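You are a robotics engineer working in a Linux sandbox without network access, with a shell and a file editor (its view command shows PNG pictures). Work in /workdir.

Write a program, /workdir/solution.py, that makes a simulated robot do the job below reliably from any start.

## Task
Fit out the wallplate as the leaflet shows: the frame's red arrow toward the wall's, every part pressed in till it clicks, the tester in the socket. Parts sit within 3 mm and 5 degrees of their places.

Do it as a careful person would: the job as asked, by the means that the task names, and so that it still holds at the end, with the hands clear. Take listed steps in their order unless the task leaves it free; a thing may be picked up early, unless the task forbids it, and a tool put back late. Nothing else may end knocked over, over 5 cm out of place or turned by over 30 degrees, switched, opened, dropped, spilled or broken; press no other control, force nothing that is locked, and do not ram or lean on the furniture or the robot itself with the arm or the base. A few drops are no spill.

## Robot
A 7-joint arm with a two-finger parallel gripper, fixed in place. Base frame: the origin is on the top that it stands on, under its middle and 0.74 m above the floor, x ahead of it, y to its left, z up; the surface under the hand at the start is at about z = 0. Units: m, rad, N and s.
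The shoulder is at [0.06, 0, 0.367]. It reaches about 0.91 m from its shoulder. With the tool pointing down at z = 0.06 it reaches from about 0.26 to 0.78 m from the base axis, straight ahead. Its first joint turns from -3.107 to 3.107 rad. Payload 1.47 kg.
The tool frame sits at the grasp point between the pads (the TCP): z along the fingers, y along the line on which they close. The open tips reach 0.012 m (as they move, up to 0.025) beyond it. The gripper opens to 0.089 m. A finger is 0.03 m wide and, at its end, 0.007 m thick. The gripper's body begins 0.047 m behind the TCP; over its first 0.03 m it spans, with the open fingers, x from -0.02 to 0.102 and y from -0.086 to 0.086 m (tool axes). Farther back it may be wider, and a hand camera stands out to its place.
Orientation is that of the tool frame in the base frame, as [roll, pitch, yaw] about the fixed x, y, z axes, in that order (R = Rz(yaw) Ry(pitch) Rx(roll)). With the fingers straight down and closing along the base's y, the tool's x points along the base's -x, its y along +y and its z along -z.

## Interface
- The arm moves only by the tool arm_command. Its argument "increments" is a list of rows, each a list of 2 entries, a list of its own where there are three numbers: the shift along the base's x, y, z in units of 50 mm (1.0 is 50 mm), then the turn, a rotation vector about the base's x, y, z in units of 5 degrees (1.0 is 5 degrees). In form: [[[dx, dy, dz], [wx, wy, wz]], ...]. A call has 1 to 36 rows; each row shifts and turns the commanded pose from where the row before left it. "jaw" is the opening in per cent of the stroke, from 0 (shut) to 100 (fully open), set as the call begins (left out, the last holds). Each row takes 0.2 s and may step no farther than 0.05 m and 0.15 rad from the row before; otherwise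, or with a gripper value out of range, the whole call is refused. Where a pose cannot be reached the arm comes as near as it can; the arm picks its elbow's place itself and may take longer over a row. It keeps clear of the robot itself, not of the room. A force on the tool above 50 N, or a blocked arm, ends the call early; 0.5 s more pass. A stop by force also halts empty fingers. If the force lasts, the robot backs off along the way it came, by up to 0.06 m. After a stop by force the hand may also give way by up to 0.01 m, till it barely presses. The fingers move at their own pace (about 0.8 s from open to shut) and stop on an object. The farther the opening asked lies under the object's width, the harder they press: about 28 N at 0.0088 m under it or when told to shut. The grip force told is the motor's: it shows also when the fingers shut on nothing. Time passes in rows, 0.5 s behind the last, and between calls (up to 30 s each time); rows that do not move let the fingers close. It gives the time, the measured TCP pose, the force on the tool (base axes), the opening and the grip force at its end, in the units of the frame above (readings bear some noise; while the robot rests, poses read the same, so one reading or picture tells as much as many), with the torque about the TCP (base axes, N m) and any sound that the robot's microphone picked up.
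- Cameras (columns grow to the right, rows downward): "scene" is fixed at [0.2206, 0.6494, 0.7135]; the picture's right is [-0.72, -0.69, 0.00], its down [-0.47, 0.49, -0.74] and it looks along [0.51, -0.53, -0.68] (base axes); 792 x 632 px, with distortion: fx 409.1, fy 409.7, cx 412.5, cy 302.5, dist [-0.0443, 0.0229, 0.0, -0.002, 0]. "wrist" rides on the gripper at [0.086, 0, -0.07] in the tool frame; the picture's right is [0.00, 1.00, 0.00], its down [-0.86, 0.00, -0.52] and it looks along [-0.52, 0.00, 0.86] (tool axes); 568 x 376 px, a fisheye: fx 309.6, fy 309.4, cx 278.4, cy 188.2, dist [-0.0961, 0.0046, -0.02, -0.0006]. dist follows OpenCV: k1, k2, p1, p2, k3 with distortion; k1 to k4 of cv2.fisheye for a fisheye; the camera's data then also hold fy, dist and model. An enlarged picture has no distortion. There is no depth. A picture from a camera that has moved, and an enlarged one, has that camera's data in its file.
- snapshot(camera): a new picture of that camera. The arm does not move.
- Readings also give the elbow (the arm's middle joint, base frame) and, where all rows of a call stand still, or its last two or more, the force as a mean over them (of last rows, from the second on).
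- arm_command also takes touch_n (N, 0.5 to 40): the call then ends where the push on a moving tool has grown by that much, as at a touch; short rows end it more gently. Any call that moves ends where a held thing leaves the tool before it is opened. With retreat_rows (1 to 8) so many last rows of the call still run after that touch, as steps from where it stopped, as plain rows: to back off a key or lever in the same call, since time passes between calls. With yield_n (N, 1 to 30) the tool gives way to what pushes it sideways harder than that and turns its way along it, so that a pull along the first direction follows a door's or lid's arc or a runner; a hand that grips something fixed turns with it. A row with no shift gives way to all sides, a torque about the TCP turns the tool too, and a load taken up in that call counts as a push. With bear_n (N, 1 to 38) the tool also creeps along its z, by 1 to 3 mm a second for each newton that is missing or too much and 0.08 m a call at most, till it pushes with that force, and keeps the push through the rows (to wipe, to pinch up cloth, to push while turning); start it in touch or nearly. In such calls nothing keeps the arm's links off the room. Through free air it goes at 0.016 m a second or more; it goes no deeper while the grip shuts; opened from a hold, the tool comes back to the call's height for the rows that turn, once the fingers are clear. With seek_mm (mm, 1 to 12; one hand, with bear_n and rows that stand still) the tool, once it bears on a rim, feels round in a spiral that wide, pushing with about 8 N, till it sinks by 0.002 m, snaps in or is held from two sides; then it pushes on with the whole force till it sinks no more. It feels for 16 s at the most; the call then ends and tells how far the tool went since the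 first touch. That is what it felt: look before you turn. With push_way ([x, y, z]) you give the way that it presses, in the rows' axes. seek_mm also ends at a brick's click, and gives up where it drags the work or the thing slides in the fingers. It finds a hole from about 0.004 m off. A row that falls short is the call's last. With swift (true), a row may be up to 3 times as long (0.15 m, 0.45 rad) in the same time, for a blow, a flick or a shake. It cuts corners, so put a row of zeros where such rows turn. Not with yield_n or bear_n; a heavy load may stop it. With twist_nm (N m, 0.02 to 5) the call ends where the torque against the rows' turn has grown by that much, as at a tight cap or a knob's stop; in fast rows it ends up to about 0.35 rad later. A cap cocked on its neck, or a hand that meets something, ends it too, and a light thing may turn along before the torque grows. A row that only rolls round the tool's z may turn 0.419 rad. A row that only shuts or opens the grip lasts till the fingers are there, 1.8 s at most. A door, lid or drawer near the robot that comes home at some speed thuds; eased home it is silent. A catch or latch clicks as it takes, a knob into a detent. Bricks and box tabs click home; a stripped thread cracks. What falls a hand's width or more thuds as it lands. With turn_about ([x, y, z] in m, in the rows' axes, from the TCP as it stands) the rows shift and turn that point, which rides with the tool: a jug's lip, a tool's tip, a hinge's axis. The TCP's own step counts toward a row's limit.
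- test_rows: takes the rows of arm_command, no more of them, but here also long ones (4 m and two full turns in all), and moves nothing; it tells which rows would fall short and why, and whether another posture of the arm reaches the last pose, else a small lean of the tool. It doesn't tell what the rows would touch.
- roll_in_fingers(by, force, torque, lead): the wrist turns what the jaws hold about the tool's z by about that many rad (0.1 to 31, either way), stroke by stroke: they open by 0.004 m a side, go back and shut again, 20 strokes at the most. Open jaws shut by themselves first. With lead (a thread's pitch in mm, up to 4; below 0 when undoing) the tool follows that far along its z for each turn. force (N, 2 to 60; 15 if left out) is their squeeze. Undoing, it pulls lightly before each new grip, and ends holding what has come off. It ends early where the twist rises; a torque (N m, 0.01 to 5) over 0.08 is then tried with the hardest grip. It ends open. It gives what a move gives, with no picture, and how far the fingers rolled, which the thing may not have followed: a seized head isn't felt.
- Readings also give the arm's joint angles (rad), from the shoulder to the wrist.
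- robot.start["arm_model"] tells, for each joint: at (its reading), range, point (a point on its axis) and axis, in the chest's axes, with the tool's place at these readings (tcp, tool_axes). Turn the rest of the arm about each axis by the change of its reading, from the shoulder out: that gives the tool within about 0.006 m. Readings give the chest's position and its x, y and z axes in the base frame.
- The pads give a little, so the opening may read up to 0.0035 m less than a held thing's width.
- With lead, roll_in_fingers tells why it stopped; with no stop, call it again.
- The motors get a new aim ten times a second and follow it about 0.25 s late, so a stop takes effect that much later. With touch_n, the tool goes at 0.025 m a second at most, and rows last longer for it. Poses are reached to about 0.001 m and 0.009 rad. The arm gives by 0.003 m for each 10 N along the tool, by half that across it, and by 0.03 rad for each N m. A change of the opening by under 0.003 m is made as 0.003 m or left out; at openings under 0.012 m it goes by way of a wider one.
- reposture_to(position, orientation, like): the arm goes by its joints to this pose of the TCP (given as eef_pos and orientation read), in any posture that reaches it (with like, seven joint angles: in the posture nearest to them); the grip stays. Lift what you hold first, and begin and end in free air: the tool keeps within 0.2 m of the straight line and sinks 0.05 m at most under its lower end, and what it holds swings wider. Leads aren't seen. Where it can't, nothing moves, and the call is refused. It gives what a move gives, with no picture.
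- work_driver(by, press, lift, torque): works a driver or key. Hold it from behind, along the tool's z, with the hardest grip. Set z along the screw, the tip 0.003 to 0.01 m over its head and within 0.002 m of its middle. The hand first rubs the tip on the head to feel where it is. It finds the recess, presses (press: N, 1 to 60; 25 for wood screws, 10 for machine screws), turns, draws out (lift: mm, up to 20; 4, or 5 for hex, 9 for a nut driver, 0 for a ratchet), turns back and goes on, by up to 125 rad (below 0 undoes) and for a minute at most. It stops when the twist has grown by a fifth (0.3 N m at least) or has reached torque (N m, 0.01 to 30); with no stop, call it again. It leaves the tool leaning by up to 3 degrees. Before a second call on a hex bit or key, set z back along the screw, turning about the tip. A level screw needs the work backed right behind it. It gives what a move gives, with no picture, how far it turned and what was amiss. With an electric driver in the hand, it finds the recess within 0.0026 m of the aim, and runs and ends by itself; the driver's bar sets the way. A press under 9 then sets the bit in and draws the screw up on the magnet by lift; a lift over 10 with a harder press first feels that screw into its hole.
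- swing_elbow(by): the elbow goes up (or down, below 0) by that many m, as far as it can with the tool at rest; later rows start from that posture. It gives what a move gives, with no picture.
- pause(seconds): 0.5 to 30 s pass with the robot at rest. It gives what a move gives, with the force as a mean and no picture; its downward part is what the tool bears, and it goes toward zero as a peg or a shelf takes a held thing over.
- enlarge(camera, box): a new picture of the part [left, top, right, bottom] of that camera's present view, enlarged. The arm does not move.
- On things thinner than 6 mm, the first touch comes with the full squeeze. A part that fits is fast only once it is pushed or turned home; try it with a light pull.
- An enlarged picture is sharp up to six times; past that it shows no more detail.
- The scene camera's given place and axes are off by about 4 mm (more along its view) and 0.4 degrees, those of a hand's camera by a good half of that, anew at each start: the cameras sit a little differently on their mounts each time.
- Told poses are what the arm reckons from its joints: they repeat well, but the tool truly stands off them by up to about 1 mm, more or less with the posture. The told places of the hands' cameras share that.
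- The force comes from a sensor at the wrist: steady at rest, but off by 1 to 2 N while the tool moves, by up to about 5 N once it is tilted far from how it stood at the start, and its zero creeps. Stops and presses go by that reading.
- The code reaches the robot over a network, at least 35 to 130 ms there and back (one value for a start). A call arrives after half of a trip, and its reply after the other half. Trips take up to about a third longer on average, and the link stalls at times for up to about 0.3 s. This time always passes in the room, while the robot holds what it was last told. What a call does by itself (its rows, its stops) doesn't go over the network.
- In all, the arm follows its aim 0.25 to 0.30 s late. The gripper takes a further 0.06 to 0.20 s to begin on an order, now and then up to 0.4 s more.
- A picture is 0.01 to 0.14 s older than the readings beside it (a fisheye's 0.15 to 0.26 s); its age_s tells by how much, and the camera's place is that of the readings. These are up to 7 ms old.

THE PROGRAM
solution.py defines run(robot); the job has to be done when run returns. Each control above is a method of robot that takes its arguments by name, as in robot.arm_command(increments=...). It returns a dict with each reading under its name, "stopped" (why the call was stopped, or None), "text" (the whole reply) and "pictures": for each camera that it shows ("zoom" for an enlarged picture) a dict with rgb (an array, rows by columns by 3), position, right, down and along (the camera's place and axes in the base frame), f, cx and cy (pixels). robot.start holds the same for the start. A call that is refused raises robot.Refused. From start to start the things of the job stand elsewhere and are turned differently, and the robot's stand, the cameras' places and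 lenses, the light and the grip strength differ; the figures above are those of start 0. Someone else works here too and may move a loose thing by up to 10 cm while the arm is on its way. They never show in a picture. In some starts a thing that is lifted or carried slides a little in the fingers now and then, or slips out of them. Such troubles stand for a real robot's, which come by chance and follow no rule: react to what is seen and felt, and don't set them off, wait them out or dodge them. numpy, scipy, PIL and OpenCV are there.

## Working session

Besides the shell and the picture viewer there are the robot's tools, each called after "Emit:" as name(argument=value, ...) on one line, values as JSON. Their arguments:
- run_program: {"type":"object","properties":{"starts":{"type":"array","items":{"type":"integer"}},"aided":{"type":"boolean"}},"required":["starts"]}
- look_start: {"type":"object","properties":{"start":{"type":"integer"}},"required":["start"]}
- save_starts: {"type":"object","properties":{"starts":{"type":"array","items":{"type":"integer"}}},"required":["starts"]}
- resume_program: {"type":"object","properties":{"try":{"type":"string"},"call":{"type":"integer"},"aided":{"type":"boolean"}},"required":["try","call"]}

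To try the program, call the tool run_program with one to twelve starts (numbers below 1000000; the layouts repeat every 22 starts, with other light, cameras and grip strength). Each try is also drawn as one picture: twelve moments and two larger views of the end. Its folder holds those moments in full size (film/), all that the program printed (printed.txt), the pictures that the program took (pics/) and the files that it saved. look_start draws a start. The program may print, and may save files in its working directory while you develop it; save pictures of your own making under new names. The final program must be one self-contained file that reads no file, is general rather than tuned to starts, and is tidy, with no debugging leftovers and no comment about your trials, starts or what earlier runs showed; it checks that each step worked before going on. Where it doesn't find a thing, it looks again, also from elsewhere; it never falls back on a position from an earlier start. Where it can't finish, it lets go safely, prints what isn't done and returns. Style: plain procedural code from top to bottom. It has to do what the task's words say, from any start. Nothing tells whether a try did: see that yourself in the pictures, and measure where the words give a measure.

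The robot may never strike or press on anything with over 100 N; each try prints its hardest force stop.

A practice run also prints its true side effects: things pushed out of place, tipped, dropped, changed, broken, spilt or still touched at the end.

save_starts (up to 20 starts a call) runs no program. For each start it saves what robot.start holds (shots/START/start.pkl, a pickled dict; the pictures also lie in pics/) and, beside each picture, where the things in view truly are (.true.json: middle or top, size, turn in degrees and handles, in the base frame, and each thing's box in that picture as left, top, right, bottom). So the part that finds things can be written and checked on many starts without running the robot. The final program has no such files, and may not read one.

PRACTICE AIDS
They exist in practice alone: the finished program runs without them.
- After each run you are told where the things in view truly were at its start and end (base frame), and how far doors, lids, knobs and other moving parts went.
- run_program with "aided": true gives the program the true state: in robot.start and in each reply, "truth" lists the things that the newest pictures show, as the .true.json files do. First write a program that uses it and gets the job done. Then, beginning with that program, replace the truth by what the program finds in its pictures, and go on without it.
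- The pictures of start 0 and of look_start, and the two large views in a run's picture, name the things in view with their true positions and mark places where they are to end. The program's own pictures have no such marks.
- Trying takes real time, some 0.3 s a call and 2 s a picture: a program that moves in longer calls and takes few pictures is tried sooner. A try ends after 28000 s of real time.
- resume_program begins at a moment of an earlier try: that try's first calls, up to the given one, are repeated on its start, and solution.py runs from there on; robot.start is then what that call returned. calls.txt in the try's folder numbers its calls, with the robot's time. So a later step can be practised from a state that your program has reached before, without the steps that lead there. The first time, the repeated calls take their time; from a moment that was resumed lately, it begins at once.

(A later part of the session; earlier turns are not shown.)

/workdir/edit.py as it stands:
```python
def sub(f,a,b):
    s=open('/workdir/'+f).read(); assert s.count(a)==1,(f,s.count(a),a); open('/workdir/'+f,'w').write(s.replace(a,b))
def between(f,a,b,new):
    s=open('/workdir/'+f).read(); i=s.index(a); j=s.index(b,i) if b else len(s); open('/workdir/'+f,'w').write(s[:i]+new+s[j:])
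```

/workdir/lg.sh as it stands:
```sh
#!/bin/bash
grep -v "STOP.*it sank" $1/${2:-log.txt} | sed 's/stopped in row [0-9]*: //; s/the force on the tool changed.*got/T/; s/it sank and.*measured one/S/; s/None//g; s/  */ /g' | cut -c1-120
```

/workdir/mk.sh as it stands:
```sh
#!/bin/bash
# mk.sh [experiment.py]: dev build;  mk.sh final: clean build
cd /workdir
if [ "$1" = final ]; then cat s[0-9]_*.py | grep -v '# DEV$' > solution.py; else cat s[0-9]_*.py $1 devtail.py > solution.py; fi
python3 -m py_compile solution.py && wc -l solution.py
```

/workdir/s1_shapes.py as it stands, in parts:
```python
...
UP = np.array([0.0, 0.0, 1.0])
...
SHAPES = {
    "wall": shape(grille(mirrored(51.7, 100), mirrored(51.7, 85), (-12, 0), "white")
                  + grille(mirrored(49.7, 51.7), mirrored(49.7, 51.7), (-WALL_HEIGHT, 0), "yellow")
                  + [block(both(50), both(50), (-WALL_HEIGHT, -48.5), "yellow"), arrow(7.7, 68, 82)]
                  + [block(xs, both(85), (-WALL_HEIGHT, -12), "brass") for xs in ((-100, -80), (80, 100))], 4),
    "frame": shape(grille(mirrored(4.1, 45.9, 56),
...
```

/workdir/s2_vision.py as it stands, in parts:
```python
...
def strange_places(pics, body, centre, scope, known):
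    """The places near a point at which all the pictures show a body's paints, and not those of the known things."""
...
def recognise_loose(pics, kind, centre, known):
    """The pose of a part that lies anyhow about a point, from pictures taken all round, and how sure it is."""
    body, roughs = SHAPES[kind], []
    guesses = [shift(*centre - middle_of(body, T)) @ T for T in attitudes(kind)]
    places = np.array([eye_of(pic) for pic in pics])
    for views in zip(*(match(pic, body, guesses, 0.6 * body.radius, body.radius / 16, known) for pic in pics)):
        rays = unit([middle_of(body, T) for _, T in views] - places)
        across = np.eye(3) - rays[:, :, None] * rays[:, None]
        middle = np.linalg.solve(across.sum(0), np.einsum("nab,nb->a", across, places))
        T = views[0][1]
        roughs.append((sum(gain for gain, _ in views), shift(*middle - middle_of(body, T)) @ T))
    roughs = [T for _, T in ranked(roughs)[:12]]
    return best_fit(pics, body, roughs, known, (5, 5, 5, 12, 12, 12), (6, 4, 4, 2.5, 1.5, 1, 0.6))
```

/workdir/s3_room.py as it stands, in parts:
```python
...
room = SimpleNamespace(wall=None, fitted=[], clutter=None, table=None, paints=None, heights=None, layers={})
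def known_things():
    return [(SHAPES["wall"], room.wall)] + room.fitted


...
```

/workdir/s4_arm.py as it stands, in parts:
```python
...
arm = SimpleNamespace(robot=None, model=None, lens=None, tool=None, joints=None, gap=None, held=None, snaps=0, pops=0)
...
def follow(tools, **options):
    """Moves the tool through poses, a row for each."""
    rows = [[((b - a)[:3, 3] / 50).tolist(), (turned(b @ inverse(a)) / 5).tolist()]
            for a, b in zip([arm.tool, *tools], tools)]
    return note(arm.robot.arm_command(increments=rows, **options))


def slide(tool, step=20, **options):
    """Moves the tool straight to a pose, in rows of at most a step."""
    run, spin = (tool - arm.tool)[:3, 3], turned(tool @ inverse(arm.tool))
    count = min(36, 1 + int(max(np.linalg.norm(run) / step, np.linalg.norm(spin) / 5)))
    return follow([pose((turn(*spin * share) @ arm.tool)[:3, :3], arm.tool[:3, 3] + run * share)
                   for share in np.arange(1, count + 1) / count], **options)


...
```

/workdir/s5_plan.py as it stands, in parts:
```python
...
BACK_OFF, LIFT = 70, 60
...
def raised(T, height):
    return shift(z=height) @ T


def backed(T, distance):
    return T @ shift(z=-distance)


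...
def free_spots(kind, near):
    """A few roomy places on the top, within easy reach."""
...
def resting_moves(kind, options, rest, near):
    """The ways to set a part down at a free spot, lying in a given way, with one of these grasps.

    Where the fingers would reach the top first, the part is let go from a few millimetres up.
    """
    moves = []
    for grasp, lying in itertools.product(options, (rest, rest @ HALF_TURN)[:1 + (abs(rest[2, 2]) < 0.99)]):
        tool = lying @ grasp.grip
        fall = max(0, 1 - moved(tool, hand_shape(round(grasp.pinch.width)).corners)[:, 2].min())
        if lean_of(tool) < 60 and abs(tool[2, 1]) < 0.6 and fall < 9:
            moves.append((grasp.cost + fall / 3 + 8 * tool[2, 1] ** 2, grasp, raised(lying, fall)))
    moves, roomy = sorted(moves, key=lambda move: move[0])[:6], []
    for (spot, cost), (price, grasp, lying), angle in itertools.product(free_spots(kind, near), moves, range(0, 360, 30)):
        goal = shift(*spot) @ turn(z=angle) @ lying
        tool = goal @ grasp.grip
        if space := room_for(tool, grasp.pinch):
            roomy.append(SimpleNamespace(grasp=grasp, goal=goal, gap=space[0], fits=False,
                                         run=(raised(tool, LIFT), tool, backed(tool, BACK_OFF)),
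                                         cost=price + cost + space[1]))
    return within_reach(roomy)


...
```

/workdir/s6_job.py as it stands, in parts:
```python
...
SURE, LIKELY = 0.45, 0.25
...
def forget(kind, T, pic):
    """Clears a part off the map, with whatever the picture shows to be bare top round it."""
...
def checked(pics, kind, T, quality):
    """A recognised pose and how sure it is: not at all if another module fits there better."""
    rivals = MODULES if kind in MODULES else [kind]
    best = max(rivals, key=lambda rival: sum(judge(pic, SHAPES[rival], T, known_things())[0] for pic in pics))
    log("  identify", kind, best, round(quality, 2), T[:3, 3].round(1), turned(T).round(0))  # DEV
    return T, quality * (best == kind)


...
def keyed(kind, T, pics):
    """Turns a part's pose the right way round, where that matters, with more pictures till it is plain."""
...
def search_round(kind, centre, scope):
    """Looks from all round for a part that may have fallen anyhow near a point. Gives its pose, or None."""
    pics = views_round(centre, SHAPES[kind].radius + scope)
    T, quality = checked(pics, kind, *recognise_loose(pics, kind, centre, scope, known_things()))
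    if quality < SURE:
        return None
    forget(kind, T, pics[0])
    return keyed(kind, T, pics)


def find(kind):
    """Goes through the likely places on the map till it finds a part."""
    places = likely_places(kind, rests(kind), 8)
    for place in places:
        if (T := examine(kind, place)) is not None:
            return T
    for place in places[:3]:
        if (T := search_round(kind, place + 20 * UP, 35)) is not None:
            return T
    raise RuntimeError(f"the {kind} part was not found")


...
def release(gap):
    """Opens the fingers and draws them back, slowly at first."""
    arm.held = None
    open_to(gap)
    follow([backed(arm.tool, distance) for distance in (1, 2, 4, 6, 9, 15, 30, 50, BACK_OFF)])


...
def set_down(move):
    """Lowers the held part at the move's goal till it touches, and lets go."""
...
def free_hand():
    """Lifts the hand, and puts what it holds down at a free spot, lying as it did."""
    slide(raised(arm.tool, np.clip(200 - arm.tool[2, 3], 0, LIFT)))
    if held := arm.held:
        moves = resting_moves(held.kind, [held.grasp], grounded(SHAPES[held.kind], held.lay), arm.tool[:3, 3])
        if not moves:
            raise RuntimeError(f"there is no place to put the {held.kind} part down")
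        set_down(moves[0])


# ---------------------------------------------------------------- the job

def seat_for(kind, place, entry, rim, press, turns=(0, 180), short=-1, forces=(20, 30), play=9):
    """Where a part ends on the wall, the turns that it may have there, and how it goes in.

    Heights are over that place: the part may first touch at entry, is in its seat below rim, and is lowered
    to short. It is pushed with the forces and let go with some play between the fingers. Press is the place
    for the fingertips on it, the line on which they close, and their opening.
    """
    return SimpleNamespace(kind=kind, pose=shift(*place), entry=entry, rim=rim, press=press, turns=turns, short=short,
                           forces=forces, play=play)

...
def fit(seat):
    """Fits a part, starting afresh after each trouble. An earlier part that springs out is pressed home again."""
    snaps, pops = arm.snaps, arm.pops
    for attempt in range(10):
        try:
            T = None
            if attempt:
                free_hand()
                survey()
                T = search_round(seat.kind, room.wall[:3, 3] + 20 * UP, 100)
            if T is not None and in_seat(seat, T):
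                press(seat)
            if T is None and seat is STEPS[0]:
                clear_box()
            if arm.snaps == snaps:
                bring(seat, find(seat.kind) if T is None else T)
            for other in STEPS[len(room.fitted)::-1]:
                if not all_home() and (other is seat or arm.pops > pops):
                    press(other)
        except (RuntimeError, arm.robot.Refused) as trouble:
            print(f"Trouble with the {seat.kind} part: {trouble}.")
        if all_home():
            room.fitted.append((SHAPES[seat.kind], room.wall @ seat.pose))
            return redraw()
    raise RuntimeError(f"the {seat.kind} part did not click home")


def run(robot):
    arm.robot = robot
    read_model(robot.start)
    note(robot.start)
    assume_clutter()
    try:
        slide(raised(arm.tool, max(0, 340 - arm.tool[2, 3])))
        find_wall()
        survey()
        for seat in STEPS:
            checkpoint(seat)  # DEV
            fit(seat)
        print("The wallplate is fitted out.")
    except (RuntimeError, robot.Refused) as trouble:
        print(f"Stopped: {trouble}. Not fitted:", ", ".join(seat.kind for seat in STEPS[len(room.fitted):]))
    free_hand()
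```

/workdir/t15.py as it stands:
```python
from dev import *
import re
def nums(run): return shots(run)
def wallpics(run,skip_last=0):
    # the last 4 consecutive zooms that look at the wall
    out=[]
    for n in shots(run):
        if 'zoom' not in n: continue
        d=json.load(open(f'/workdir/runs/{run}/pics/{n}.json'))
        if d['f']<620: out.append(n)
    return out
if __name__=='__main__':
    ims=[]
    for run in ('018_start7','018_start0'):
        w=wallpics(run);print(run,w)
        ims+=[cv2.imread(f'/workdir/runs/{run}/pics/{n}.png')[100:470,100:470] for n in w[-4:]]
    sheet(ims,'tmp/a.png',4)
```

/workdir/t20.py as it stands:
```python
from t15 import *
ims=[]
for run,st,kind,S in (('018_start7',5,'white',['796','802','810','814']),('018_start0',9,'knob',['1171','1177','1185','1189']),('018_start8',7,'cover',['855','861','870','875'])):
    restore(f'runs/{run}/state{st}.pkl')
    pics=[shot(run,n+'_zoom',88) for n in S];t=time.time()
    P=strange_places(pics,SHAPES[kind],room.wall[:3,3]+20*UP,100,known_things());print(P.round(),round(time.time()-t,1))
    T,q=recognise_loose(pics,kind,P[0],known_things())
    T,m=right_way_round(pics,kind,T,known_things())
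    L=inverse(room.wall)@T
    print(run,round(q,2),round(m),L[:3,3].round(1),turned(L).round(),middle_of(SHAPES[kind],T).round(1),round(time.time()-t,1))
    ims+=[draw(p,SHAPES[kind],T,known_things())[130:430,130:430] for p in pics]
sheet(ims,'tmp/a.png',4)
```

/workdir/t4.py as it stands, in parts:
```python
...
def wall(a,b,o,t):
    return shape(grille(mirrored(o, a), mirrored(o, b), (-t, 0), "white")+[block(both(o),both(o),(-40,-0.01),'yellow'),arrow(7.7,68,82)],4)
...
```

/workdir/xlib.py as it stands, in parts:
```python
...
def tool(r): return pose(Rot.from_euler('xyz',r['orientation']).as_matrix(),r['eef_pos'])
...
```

View /workdir/tmp/a.png

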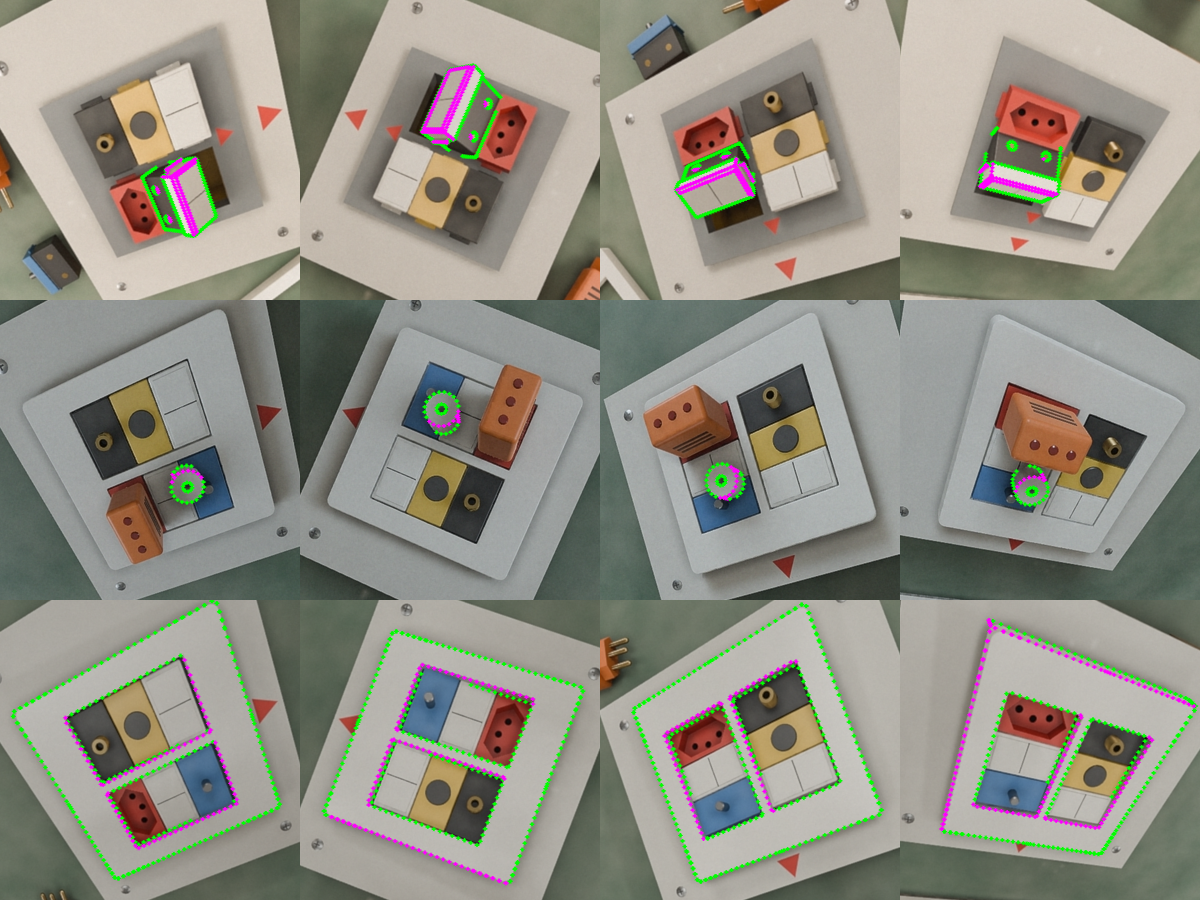

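```bash
cd /workdir && tail -qn1 runs/018_start*/log.txt; ./lg.sh runs/018_start2 | head -120; cat xh.py; cat runs/018_start2/printed.txt | tail -5
```

```text
END call 1331 t 2273 cpu 510
END call 708 t 1266 cpu 175
END call 643 t 1107 cpu 139
END call 502 t 862 cpu 291
END call 1074 t 2062 cpu 256
END call 547 t 918 cpu 300
END call 650 t 1179 cpu 138
END call 646 t 1109 cpu 139
END call 633 t 1013 cpu 275
END call 1182 t 1959 cpu 429
END call 1035 t 1754 cpu 290
END call 665 t 1126 cpu 143
wall [424.9 113.8 52.5] [ 0.21 -0.16 -134.95] 0.4 0.5 [ 1.7 -1.6 -1.6] [-0.06 -0.26 -0.01]
 survey 8
STEP 0 frame call 58 t 68 cpu 6
 identify black yellow 0.0 [453.4 160.6 26. ] [ 116. 11. -130.]
 identify yellow yellow 0.0 [453.2 165.8 25.7] [ -0. -0. 169.]
 identify white yellow 0.0 [449.5 168.5 26.3] [-110. 15. 120.]
 identify red yellow 0.0 [449.8 164.8 24.5] [-110. 16. 123.]
 identify blue yellow 0.0 [475.1 85.2 16. ] [ 38. -101. -105.]
 identify tester tester 0.0 [442.5 164.7 20.2] [-4. 90. 6.]
 identify knob knob 0.0 [453.8 171.4 14.1] [91. -6. -6.]
 identify frame frame 0.8 [621.5 237.2 12.5] [ 0. -0. 168.]
 margin 115
 move True 0.8 lean 0 0 gap 36.6 [425. 114. 55.]
 identify frame frame 0.89 [621.7 236.7 12.5] [ -0. 0. -12.]
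 picked 27.3 of 27.6 [ 0.1 0.5 -0.1] bias [ 0.7 0.5 -0.3] [-0. -0.3 0. ] 0.89
 hold 0.96 [-0.6 -0.6 -0.1] [ 0.2 -0. 0. ]
 touch [-0.1 -0.7 7.8]
 seek [ 0.6 -0.9 0.4]
 push 20 [-25.5 0.4 17.3] 1
 eased [ 0.2 -0.1 -0.7]
STEP 1 black call 88 t 159 cpu 36
 identify black black 0.91 [528.4 35.9 11.8] [ 59. -76. -83.]
 move False 1.7 lean 0 0 gap 62.9 [571. 254. 12.]
 identify black black 0.93 [528. 36.2 11.8] [ 59. -76. -83.]
 picked 46.7 of 46.9 [ 0.5 -0.3 -0.6] bias [-1.5 0.2 1.1] [-0.1 -1.4 -0.2] 0.83
 hold 0.9 [-0.4 0. 0.2] [-0.1 -0.3 0.2]
 set [-0.5 0.1 0.2]
 identify black black 0.83 [570.5 254.1 11.8] [ 28. 106. 114.]
 move False 3.6 lean 30 56 gap 62.9 [412. 450. 22.]
 identify black black 0.83 [569.6 253.4 11.8] [ 29. 105. 114.]
 picked 46.7 of 46.9 [-0.1 -0.2 0.6] bias [-0.8 0.2 0.6] [-0.1 -0.6 0. ] 0.91
 hold 0.95 [-0. 0. 0.5] [-0. -0.1 -0.1]
 set [-0.1 0.5 0.1]
 identify black black 0.74 [410.9 451.3 22. ] [ 0. -0. 60.]
 move True 0.4 lean 0 0 gap 58 [425. 149. 55.]
 identify black black 0.74 [410.8 451.2 22. ] [ 0. -0. 60.]
 picked 42.1 of 42 [-0.2 0.1 0.5] bias [-1.6 0.5 1.2] [0.2 1.6 0. ] 0.97
 hold 0.94 [-0.5 -0.1 0.4] [-0. -0.2 0.2]
 touch [-0.3 -0.1 0.7]
 push 20 [-25.2 -18.8 29.4] 1
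 eased [-0.4 0.4 -0.6]
STEP 2 yellow call 164 t 282 cpu 49
 identify yellow yellow 0.9 [525.4 388.8 11.8] [61. 74. 80.]
 move False 0.4 lean 0 0 gap 62.9 [504. 365. 12.]
 identify yellow yellow 0.96 [524.9 388.6 11.8] [61. 74. 80.]
 picked 46.7 of 46.9 [-1.4 -0.2 -0.5] bias [-0.7 -0. 0.9] [ 0.1 -0.9 -0.1] 0.89
 hold 0.93 [-0.5 0.2 0.7] [-0. -0.2 0.1]
 set [-0. -0.1 -0.7]
 identify yellow yellow 0.93 [504.1 365.5 11.8] [66. 66. 72.]
 move False 2.7 lean 30 56 gap 62.9 [500. 362. 22.]
 identify yellow yellow 0.89 [502.9 364.9 11.8] [66. 66. 71.]
 picked 46.7 of 46.9 [ 0.4 -0.7 -0.5] bias [-1. 0.3 0.9] [ 0.1 -0.6 0.1] 0.98
 hold 0.96 [0.3 0.3 0.4] [-0.1 0.4 -0. ]
 set [-0.4 -0.2 0.8]
 identify yellow yellow 0.66 [498.1 363.6 22. ] [-0. -0. 30.]
 move True 0.7 lean 0 0 gap 58 [443. 132. 55.]
 identify yellow yellow 0.86 [498.8 364.1 22. ] [ 0. 0. 30.]
 picked 42.1 of 42 [ 1.1 -1. 0.6] bias [-0.3 0.4 1. ] [ 0.3 0.7 -0.1] 0.99
 hold 0.87 [ 0.4 -0.2 0. ] [ 0. 0.2 -0.1]
 touch [-0.7 -0.2 0.8]
 push 20 [-25.1 5.9 29.1] 1
 eased [-0.4 -0.2 -0.7]
STEP 3 white call 230 t 393 cpu 62
 identify white white 0.9 [253.5 251.6 11.8] [80. 37. 40.]
 move False 1.6 lean 15 15 gap 62.9 [453. 343. 12.]
 identify white white 0.59 [253.3 251.4 11.8] [80. 37. 40.]
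 picked 46.7 of 46.9 [-0.8 0. -1.4] bias [-1.5 0. 1.6] [ 0. -0.4 0.4] 0.88
 hold 0.98 [0.2 0.1 0.4] [ 0. 0.1 -0. ]
 set [-0.1 0.5 0.2]
 identify white white 0.98 [452.6 343.9 11.8] [50. 86. 93.]
 move False 2.7 lean 30 56 gap 62.9 [452. 345. 22.]
 identify white white 0.97 [451.4 343. 11.8] [50. 86. 93.]
 picked 46.7 of 46.9 [-0.1 0.1 -0.6] bias [-0.5 0. 0.5] [ 0. -0.4 -0.1] 0.98
 hold 0.98 [0.7 0.1 0.6] [0. 1.7 0.2]
 set [-0.1 -0. 0.1]
 identify white white 0.9 [454. 343.9 22. ] [ 0. 0. 60.]
 move True 0.6 lean 0 0 gap 58 [460. 114. 55.]
 identify white white 0.97 [454.6 344. 22. ] [-0. -0. 60.]
 picked 42.1 of 42 [0.9 0.1 0.2] bias [-0.8 -0.1 1.2] [ 0. 0.4 -0.3] 0.98
 hold 0.95 [ 0.2 -0. 0.6] [-0. 0. -0.]
 touch [-0.1 0.2 0.7]
 push 20 [-25. 30.8 29.4] 1
 eased [ 0. 0.3 -0.5]
STEP 4 red call 298 t 506 cpu 76
 identify red red 0.97 [329.4 354.4 11.9] [ 38. -98. -106.]
 move False 2.4 lean 30 55 gap 62.9 [330. 355. 22.]
 identify red red 0.94 [330. 353.8 11.9] [ 38. -98. -106.]
 picked 46.7 of 46.9 [ 0.1 -0.6 0.5] bias [ 0.6 -0.2 -0.1] [-0. -0.2 -0.2] 0.93
 hold 0.97 [ 0.2 0.4 -0.1] [ 0.1 0.2 -0.1]
 set [0.4 0.1 0.6]
 identify red red 0.76 [330.6 354.2 22. ] [-0. -0. 59.]
 margin 83
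 move True 0.8 lean 0 0 gap 58 [390. 113. 55.]
 identify red red 0.95 [330.8 355.1 22. ] [ 0. -0. -120.]
 picked 42.1 of 42 [ 0.5 -0.6 -0.1] bias [ 0. 0.2 -0. ] [-0. -0.5 0. ] 1.0
 hold 1.0 [-0.3 0. 0.2] [-0. 0.2 -0. ]
 touch [-0.4 0.4 1.3]
 push 20 [ 24.7 -18.6 29.2] 1
 eased [-0.4 0.3 -0. ]
STEP 5 white call 344 t 587 cpu 88
 identify white white 0.91 [295.4 211.2 11.8] [70. 59. 64.]
 move False 1.2 lean 15 15 gap 62.9 [351. 295. 12.]
 identify white white 0.94 [294.7 210.9 11.8] [70. 59. 64.]
 picked 46.7 of 46.9 [-1. 0.8 0.4] bias [-0.9 0.1 1.3] [0. 0.1 0. ] 0.97
 hold 0.97 [0.3 0.1 0.4] [ 0. -0.2 0.1]
 set [0.7 0.1 0.2]
 identify white white 0.92 [353. 295.3 11.8] [66. 66. 71.]
 move False 2.8 lean 30 55 gap 62.9 [350. 380. 22.]
 identify white white 0.87 [352.6 294.8 11.8] [66. 66. 71.]
 picked 46.7 of 46.9 [-0.8 0.3 -0.9] bias [-1.8 0.2 1.6] [ 0. -0.8 -0.1] 0.92
 hold 0.98 [ 1.1 -0.2 0.3] [ 0. 1.7 -0.1]
 set [-0.4 0.5 2. ]
 identify white white 0.89 [350.4 378.6 22. ] [-0. -0. 61.]
 move True 0.7 lean 0 0 gap 58 [407. 96. 55.]
 identify white white 0.97 [350.9 379. 22. ] [-0. -0. 61.]
 picked 42.1 of 42 [-0.3 -0.4 0.1] bias [-0.7 -0. 1.4] [-0.1 0.5 0.3] 0.99
 hold 0.92 [-0.4 0.2 0.2] [-0. 0.2 0.1]
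 touch [-0.5 0.3 0.9]
 push 20 [24.8 5.4 29.3] 1
 eased [-0.4 0.9 -0.3]
def tipz(w): return 0.012+np.sqrt(0.055**2-(w/2-0.009)**2)-0.04204
def say(tag):
    r=S.r;print(tag,r['t'],r['eef_pos'],r['orientation'],r['contact_force'],r['moment'],r['grip_width'],'|',[ (k,str(v)[:40]) for k,v in r.items() if v is not None and 'stopped in' not in k and k not in ('text','pictures','truth','chest position','chest axes','t','eef_pos','orientation','contact_force','moment','grip_width','grasp_force','joint angles','elbow',"joints allow a turn about the tool's z of")])
def still(robot,n=5,**kw):
    S.r=robot.arm_command(increments=[[[0,0,0],[0,0,0]]]*n,**kw);return S.r
def up(T,h): return pose(p=[0,0,h])@T
WALL=pose(rz(np.radians(-135)),[0.4238,0.1133,0.0525])
def thing(robot,name):
    p=robot.snapshot(camera='scene')
    return [t for t in p['truth'] if name in t['name']]
Trouble with the cover part: the cover part would not go into its seat. @ 699
Trouble with the cover part: the cover part would not go into its seat. @ 787
Trouble with the cover part: the cover part would not go into its seat. @ 874
The wallplate is fitted out. @ 1073
END call 1074 t 2062 cpu 256 @ 1074
```

```bash
cd /workdir && cat > /tmp/ed.py <<'EOF'
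exec(open('/workdir/edit.py').read())
between('s6_job.py','''    T, quality = checked(pics, kind, *recognise_loose(pics, kind, centre, scope''','def find(kind)','''    for place in strange_places(pics, SHAPES[kind], centre, scope, known_things()):
        T, quality = checked(pics, kind, *recognise_loose(pics, kind, place, known_things()))
        if quality > SURE:
            forget(kind, T, pics[0])
            return keyed(kind, T, pics)
    return None


''')
sub('s6_job.py','''    follow([backed(arm.tool, distance) for distance in (1, 2, 4, 6, 9, 15, 30, 50, BACK_OFF)])
''','''    clear = backed(arm.tool, BACK_OFF)
    follow([backed(arm.tool, distance) for distance in (1, 2, 4, 6, 9, 14)])
    slide(clear)
''')
sub('s6_job.py','''room.wall[:3, 3] + 20 * UP, 100)''','''room.wall[:3, 3] + 20 * UP, 110)''')
sub('s6_job.py','''        set_down(moves[0])

''','''        set_down(moves[0])


def finish():
    """Ends with the hand empty and clear. As a last resort, what it holds is lowered and let go on the spot."""
    try:
        free_hand()
    except (RuntimeError, arm.robot.Refused):
        if arm.held:
            arm.held = None
            slide(raised(arm.tool, -arm.tool[2, 3]), touch_n=2)
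            release(arm.gap + 10)

''')
sub('s6_job.py','''STEPS[len(room.fitted):]))
    free_hand()''','''STEPS[len(room.fitted):]))
    finish()''')
sub('s5_plan.py','''    for (spot, cost), (price, grasp, lying), angle in itertools.product(free_spots(kind, near), moves, range(0, 360, 30)):
''','''    spots = free_spots(kind, near)
    for (spot, cost), (price, grasp, lying), angle in itertools.product(spots, moves, range(0, 360, 30)):
''')
sub('s2_vision.py','0.6 * body.radius, body.radius / 16','0.7 * body.radius, body.radius / 16')
EOF
python3 /tmp/ed.py; ./lg.sh runs/018_start0 | head -40; grep -n "" runs/018_start0/calls.txt | sed -n 60,90p | cut -c1-100
```

```text
wall [494.7 184.8 52.5] [ 0.01 0.1 -134.85] 0.31 0.57 [-0. -0.6 -0.3] [-0.16 -0.03 -0.38]
 survey 8
STEP 0 frame call 59 t 68 cpu 7
 identify black yellow 0.0 [542.8 211. 25.5] [ 83. 52. -89.]
 identify yellow yellow 0.0 [518.7 239.7 24.5] [-1. 0. 38.]
 identify white yellow 0.0 [547.3 205.1 24.7] [ 60. 67. -66.]
 identify red yellow 0.0 [514.7 233.9 27.3] [ 115. 10. -131.]
 identify blue yellow 0.0 [544.7 211.6 25.7] [ 60. 68. -67.]
 identify tester tester 0.0 [509.1 232.6 22.8] [-28. 88. 26.]
 identify knob knob 0.0 [517.5 231.2 14.3] [ 7. 126. 122.]
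 identify frame frame 0.9 [364.5 366.2 12.5] [ 0. -0. 55.]
 margin 129
 move True 0.7 lean 0 0 gap 36.6 [495. 185. 55.]
 identify frame frame 0.75 [365. 366.3 12.5] [ 0. -0. 55.]
 picked 27.2 of 27.6 [-0.6 0.2 -0.3] bias [-1.4 0.3 0.8] [ 0.1 0.4 -0.3] 0.83
 hold 0.27 [-0.7 0.7 0.2] [-0.1 -0.9 -0.6]
Trouble with the frame part: the frame part has slid in the fingers.
 hold 0.27 [-0.8 -0.5 0.3] [-0.1 -1. 1.4]
 set [-0. 0.6 11.4]
 survey 8
 identify black yellow 0.0 [518. 234.1 25.2] [ 108. 20. -128.]
 identify yellow yellow 0.0 [548.7 210.3 23.6] [ 2. -1. 169.]
 identify white yellow 0.0 [548.9 207. 26. ] [ 44. 75. -48.]
 identify red yellow 0.0 [516.2 233.9 24.7] [ 108. 26. -115.]
 identify blue yellow 0.0 [519.1 234.2 25.4] [ 104. 22. -121.]
 identify tester tester 0.0 [510.5 232.4 20.5] [-26. 86. 28.]
 identify knob knob 0.0 [518.5 245.1 14.2] [91. -5. -5.]
 identify frame frame 0.0 [706.3 286.9 65.2] [-2. -1. 41.]
 identify frame frame 0.0 [734.2 292.7 75.9] [-1. -2. 32.]
 identify frame frame 0.0 [411.7 319. 55.9] [-0. -0. 7.]
 identify frame frame 0.84 [386.7 413.2 12.5] [-0. -0. 90.]
 margin 121
 move True 0.6 lean 0 0 gap 36.6 [495. 185. 55.]
 identify frame frame 0.73 [386.6 413. 12.5] [ 0. -0. -90.]
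 picked 27.2 of 27.6 [-0. 0.2 0.3] bias [0.2 0.2 0.1] [ 0. -0.1 0.2] 0.81
 hold 0.92 [0.1 0. 0.3] [-0.1 -0.1 0. ]
 touch [-0.5 0.2 8.7]
 seek [0.9 0.7 1.1]
 push 20 [25.3 0.4 18.1] 1
 eased [ 0.5 0.5 -0.8]
60:60 99.8 s reposture_to
61:61 101.3 s reposture_to
62:62 102.4 s pause
63:63 102.4 s enlarge
64:64 107.0 s arm_command
65:65 108.1 s reposture_to
66:66 109.2 s pause
67:67 109.2 s enlarge
68:68 112.7 s arm_command
69:69 114.9 s arm_command
70:70 116.0 s pause
71:71 116.0 s enlarge
72:72 117.5 s arm_command
73:73 118.5 s reposture_to
74:74 120.0 s reposture_to
75:75 121.6 s reposture_to
76:76 123.3 s reposture_to
77:77 124.9 s reposture_to
78:78 125.8 s reposture_to
79:79 126.8 s pause
80:80 126.9 s enlarge
81:81 128.3 s arm_command
82:82 130.8 s reposture_to
83:83 131.8 s pause
84:84 131.9 s enlarge
85:85 133.7 s arm_command
86:86 137.7 s arm_command
87:87 139.5 s arm_command
88:88 140.9 s arm_command
89:89 143.3 s arm_command
90:90 144.8 s reposture_to
```

```bash
cd /workdir && ./mk.sh
```

```text
1639 solution.py
```

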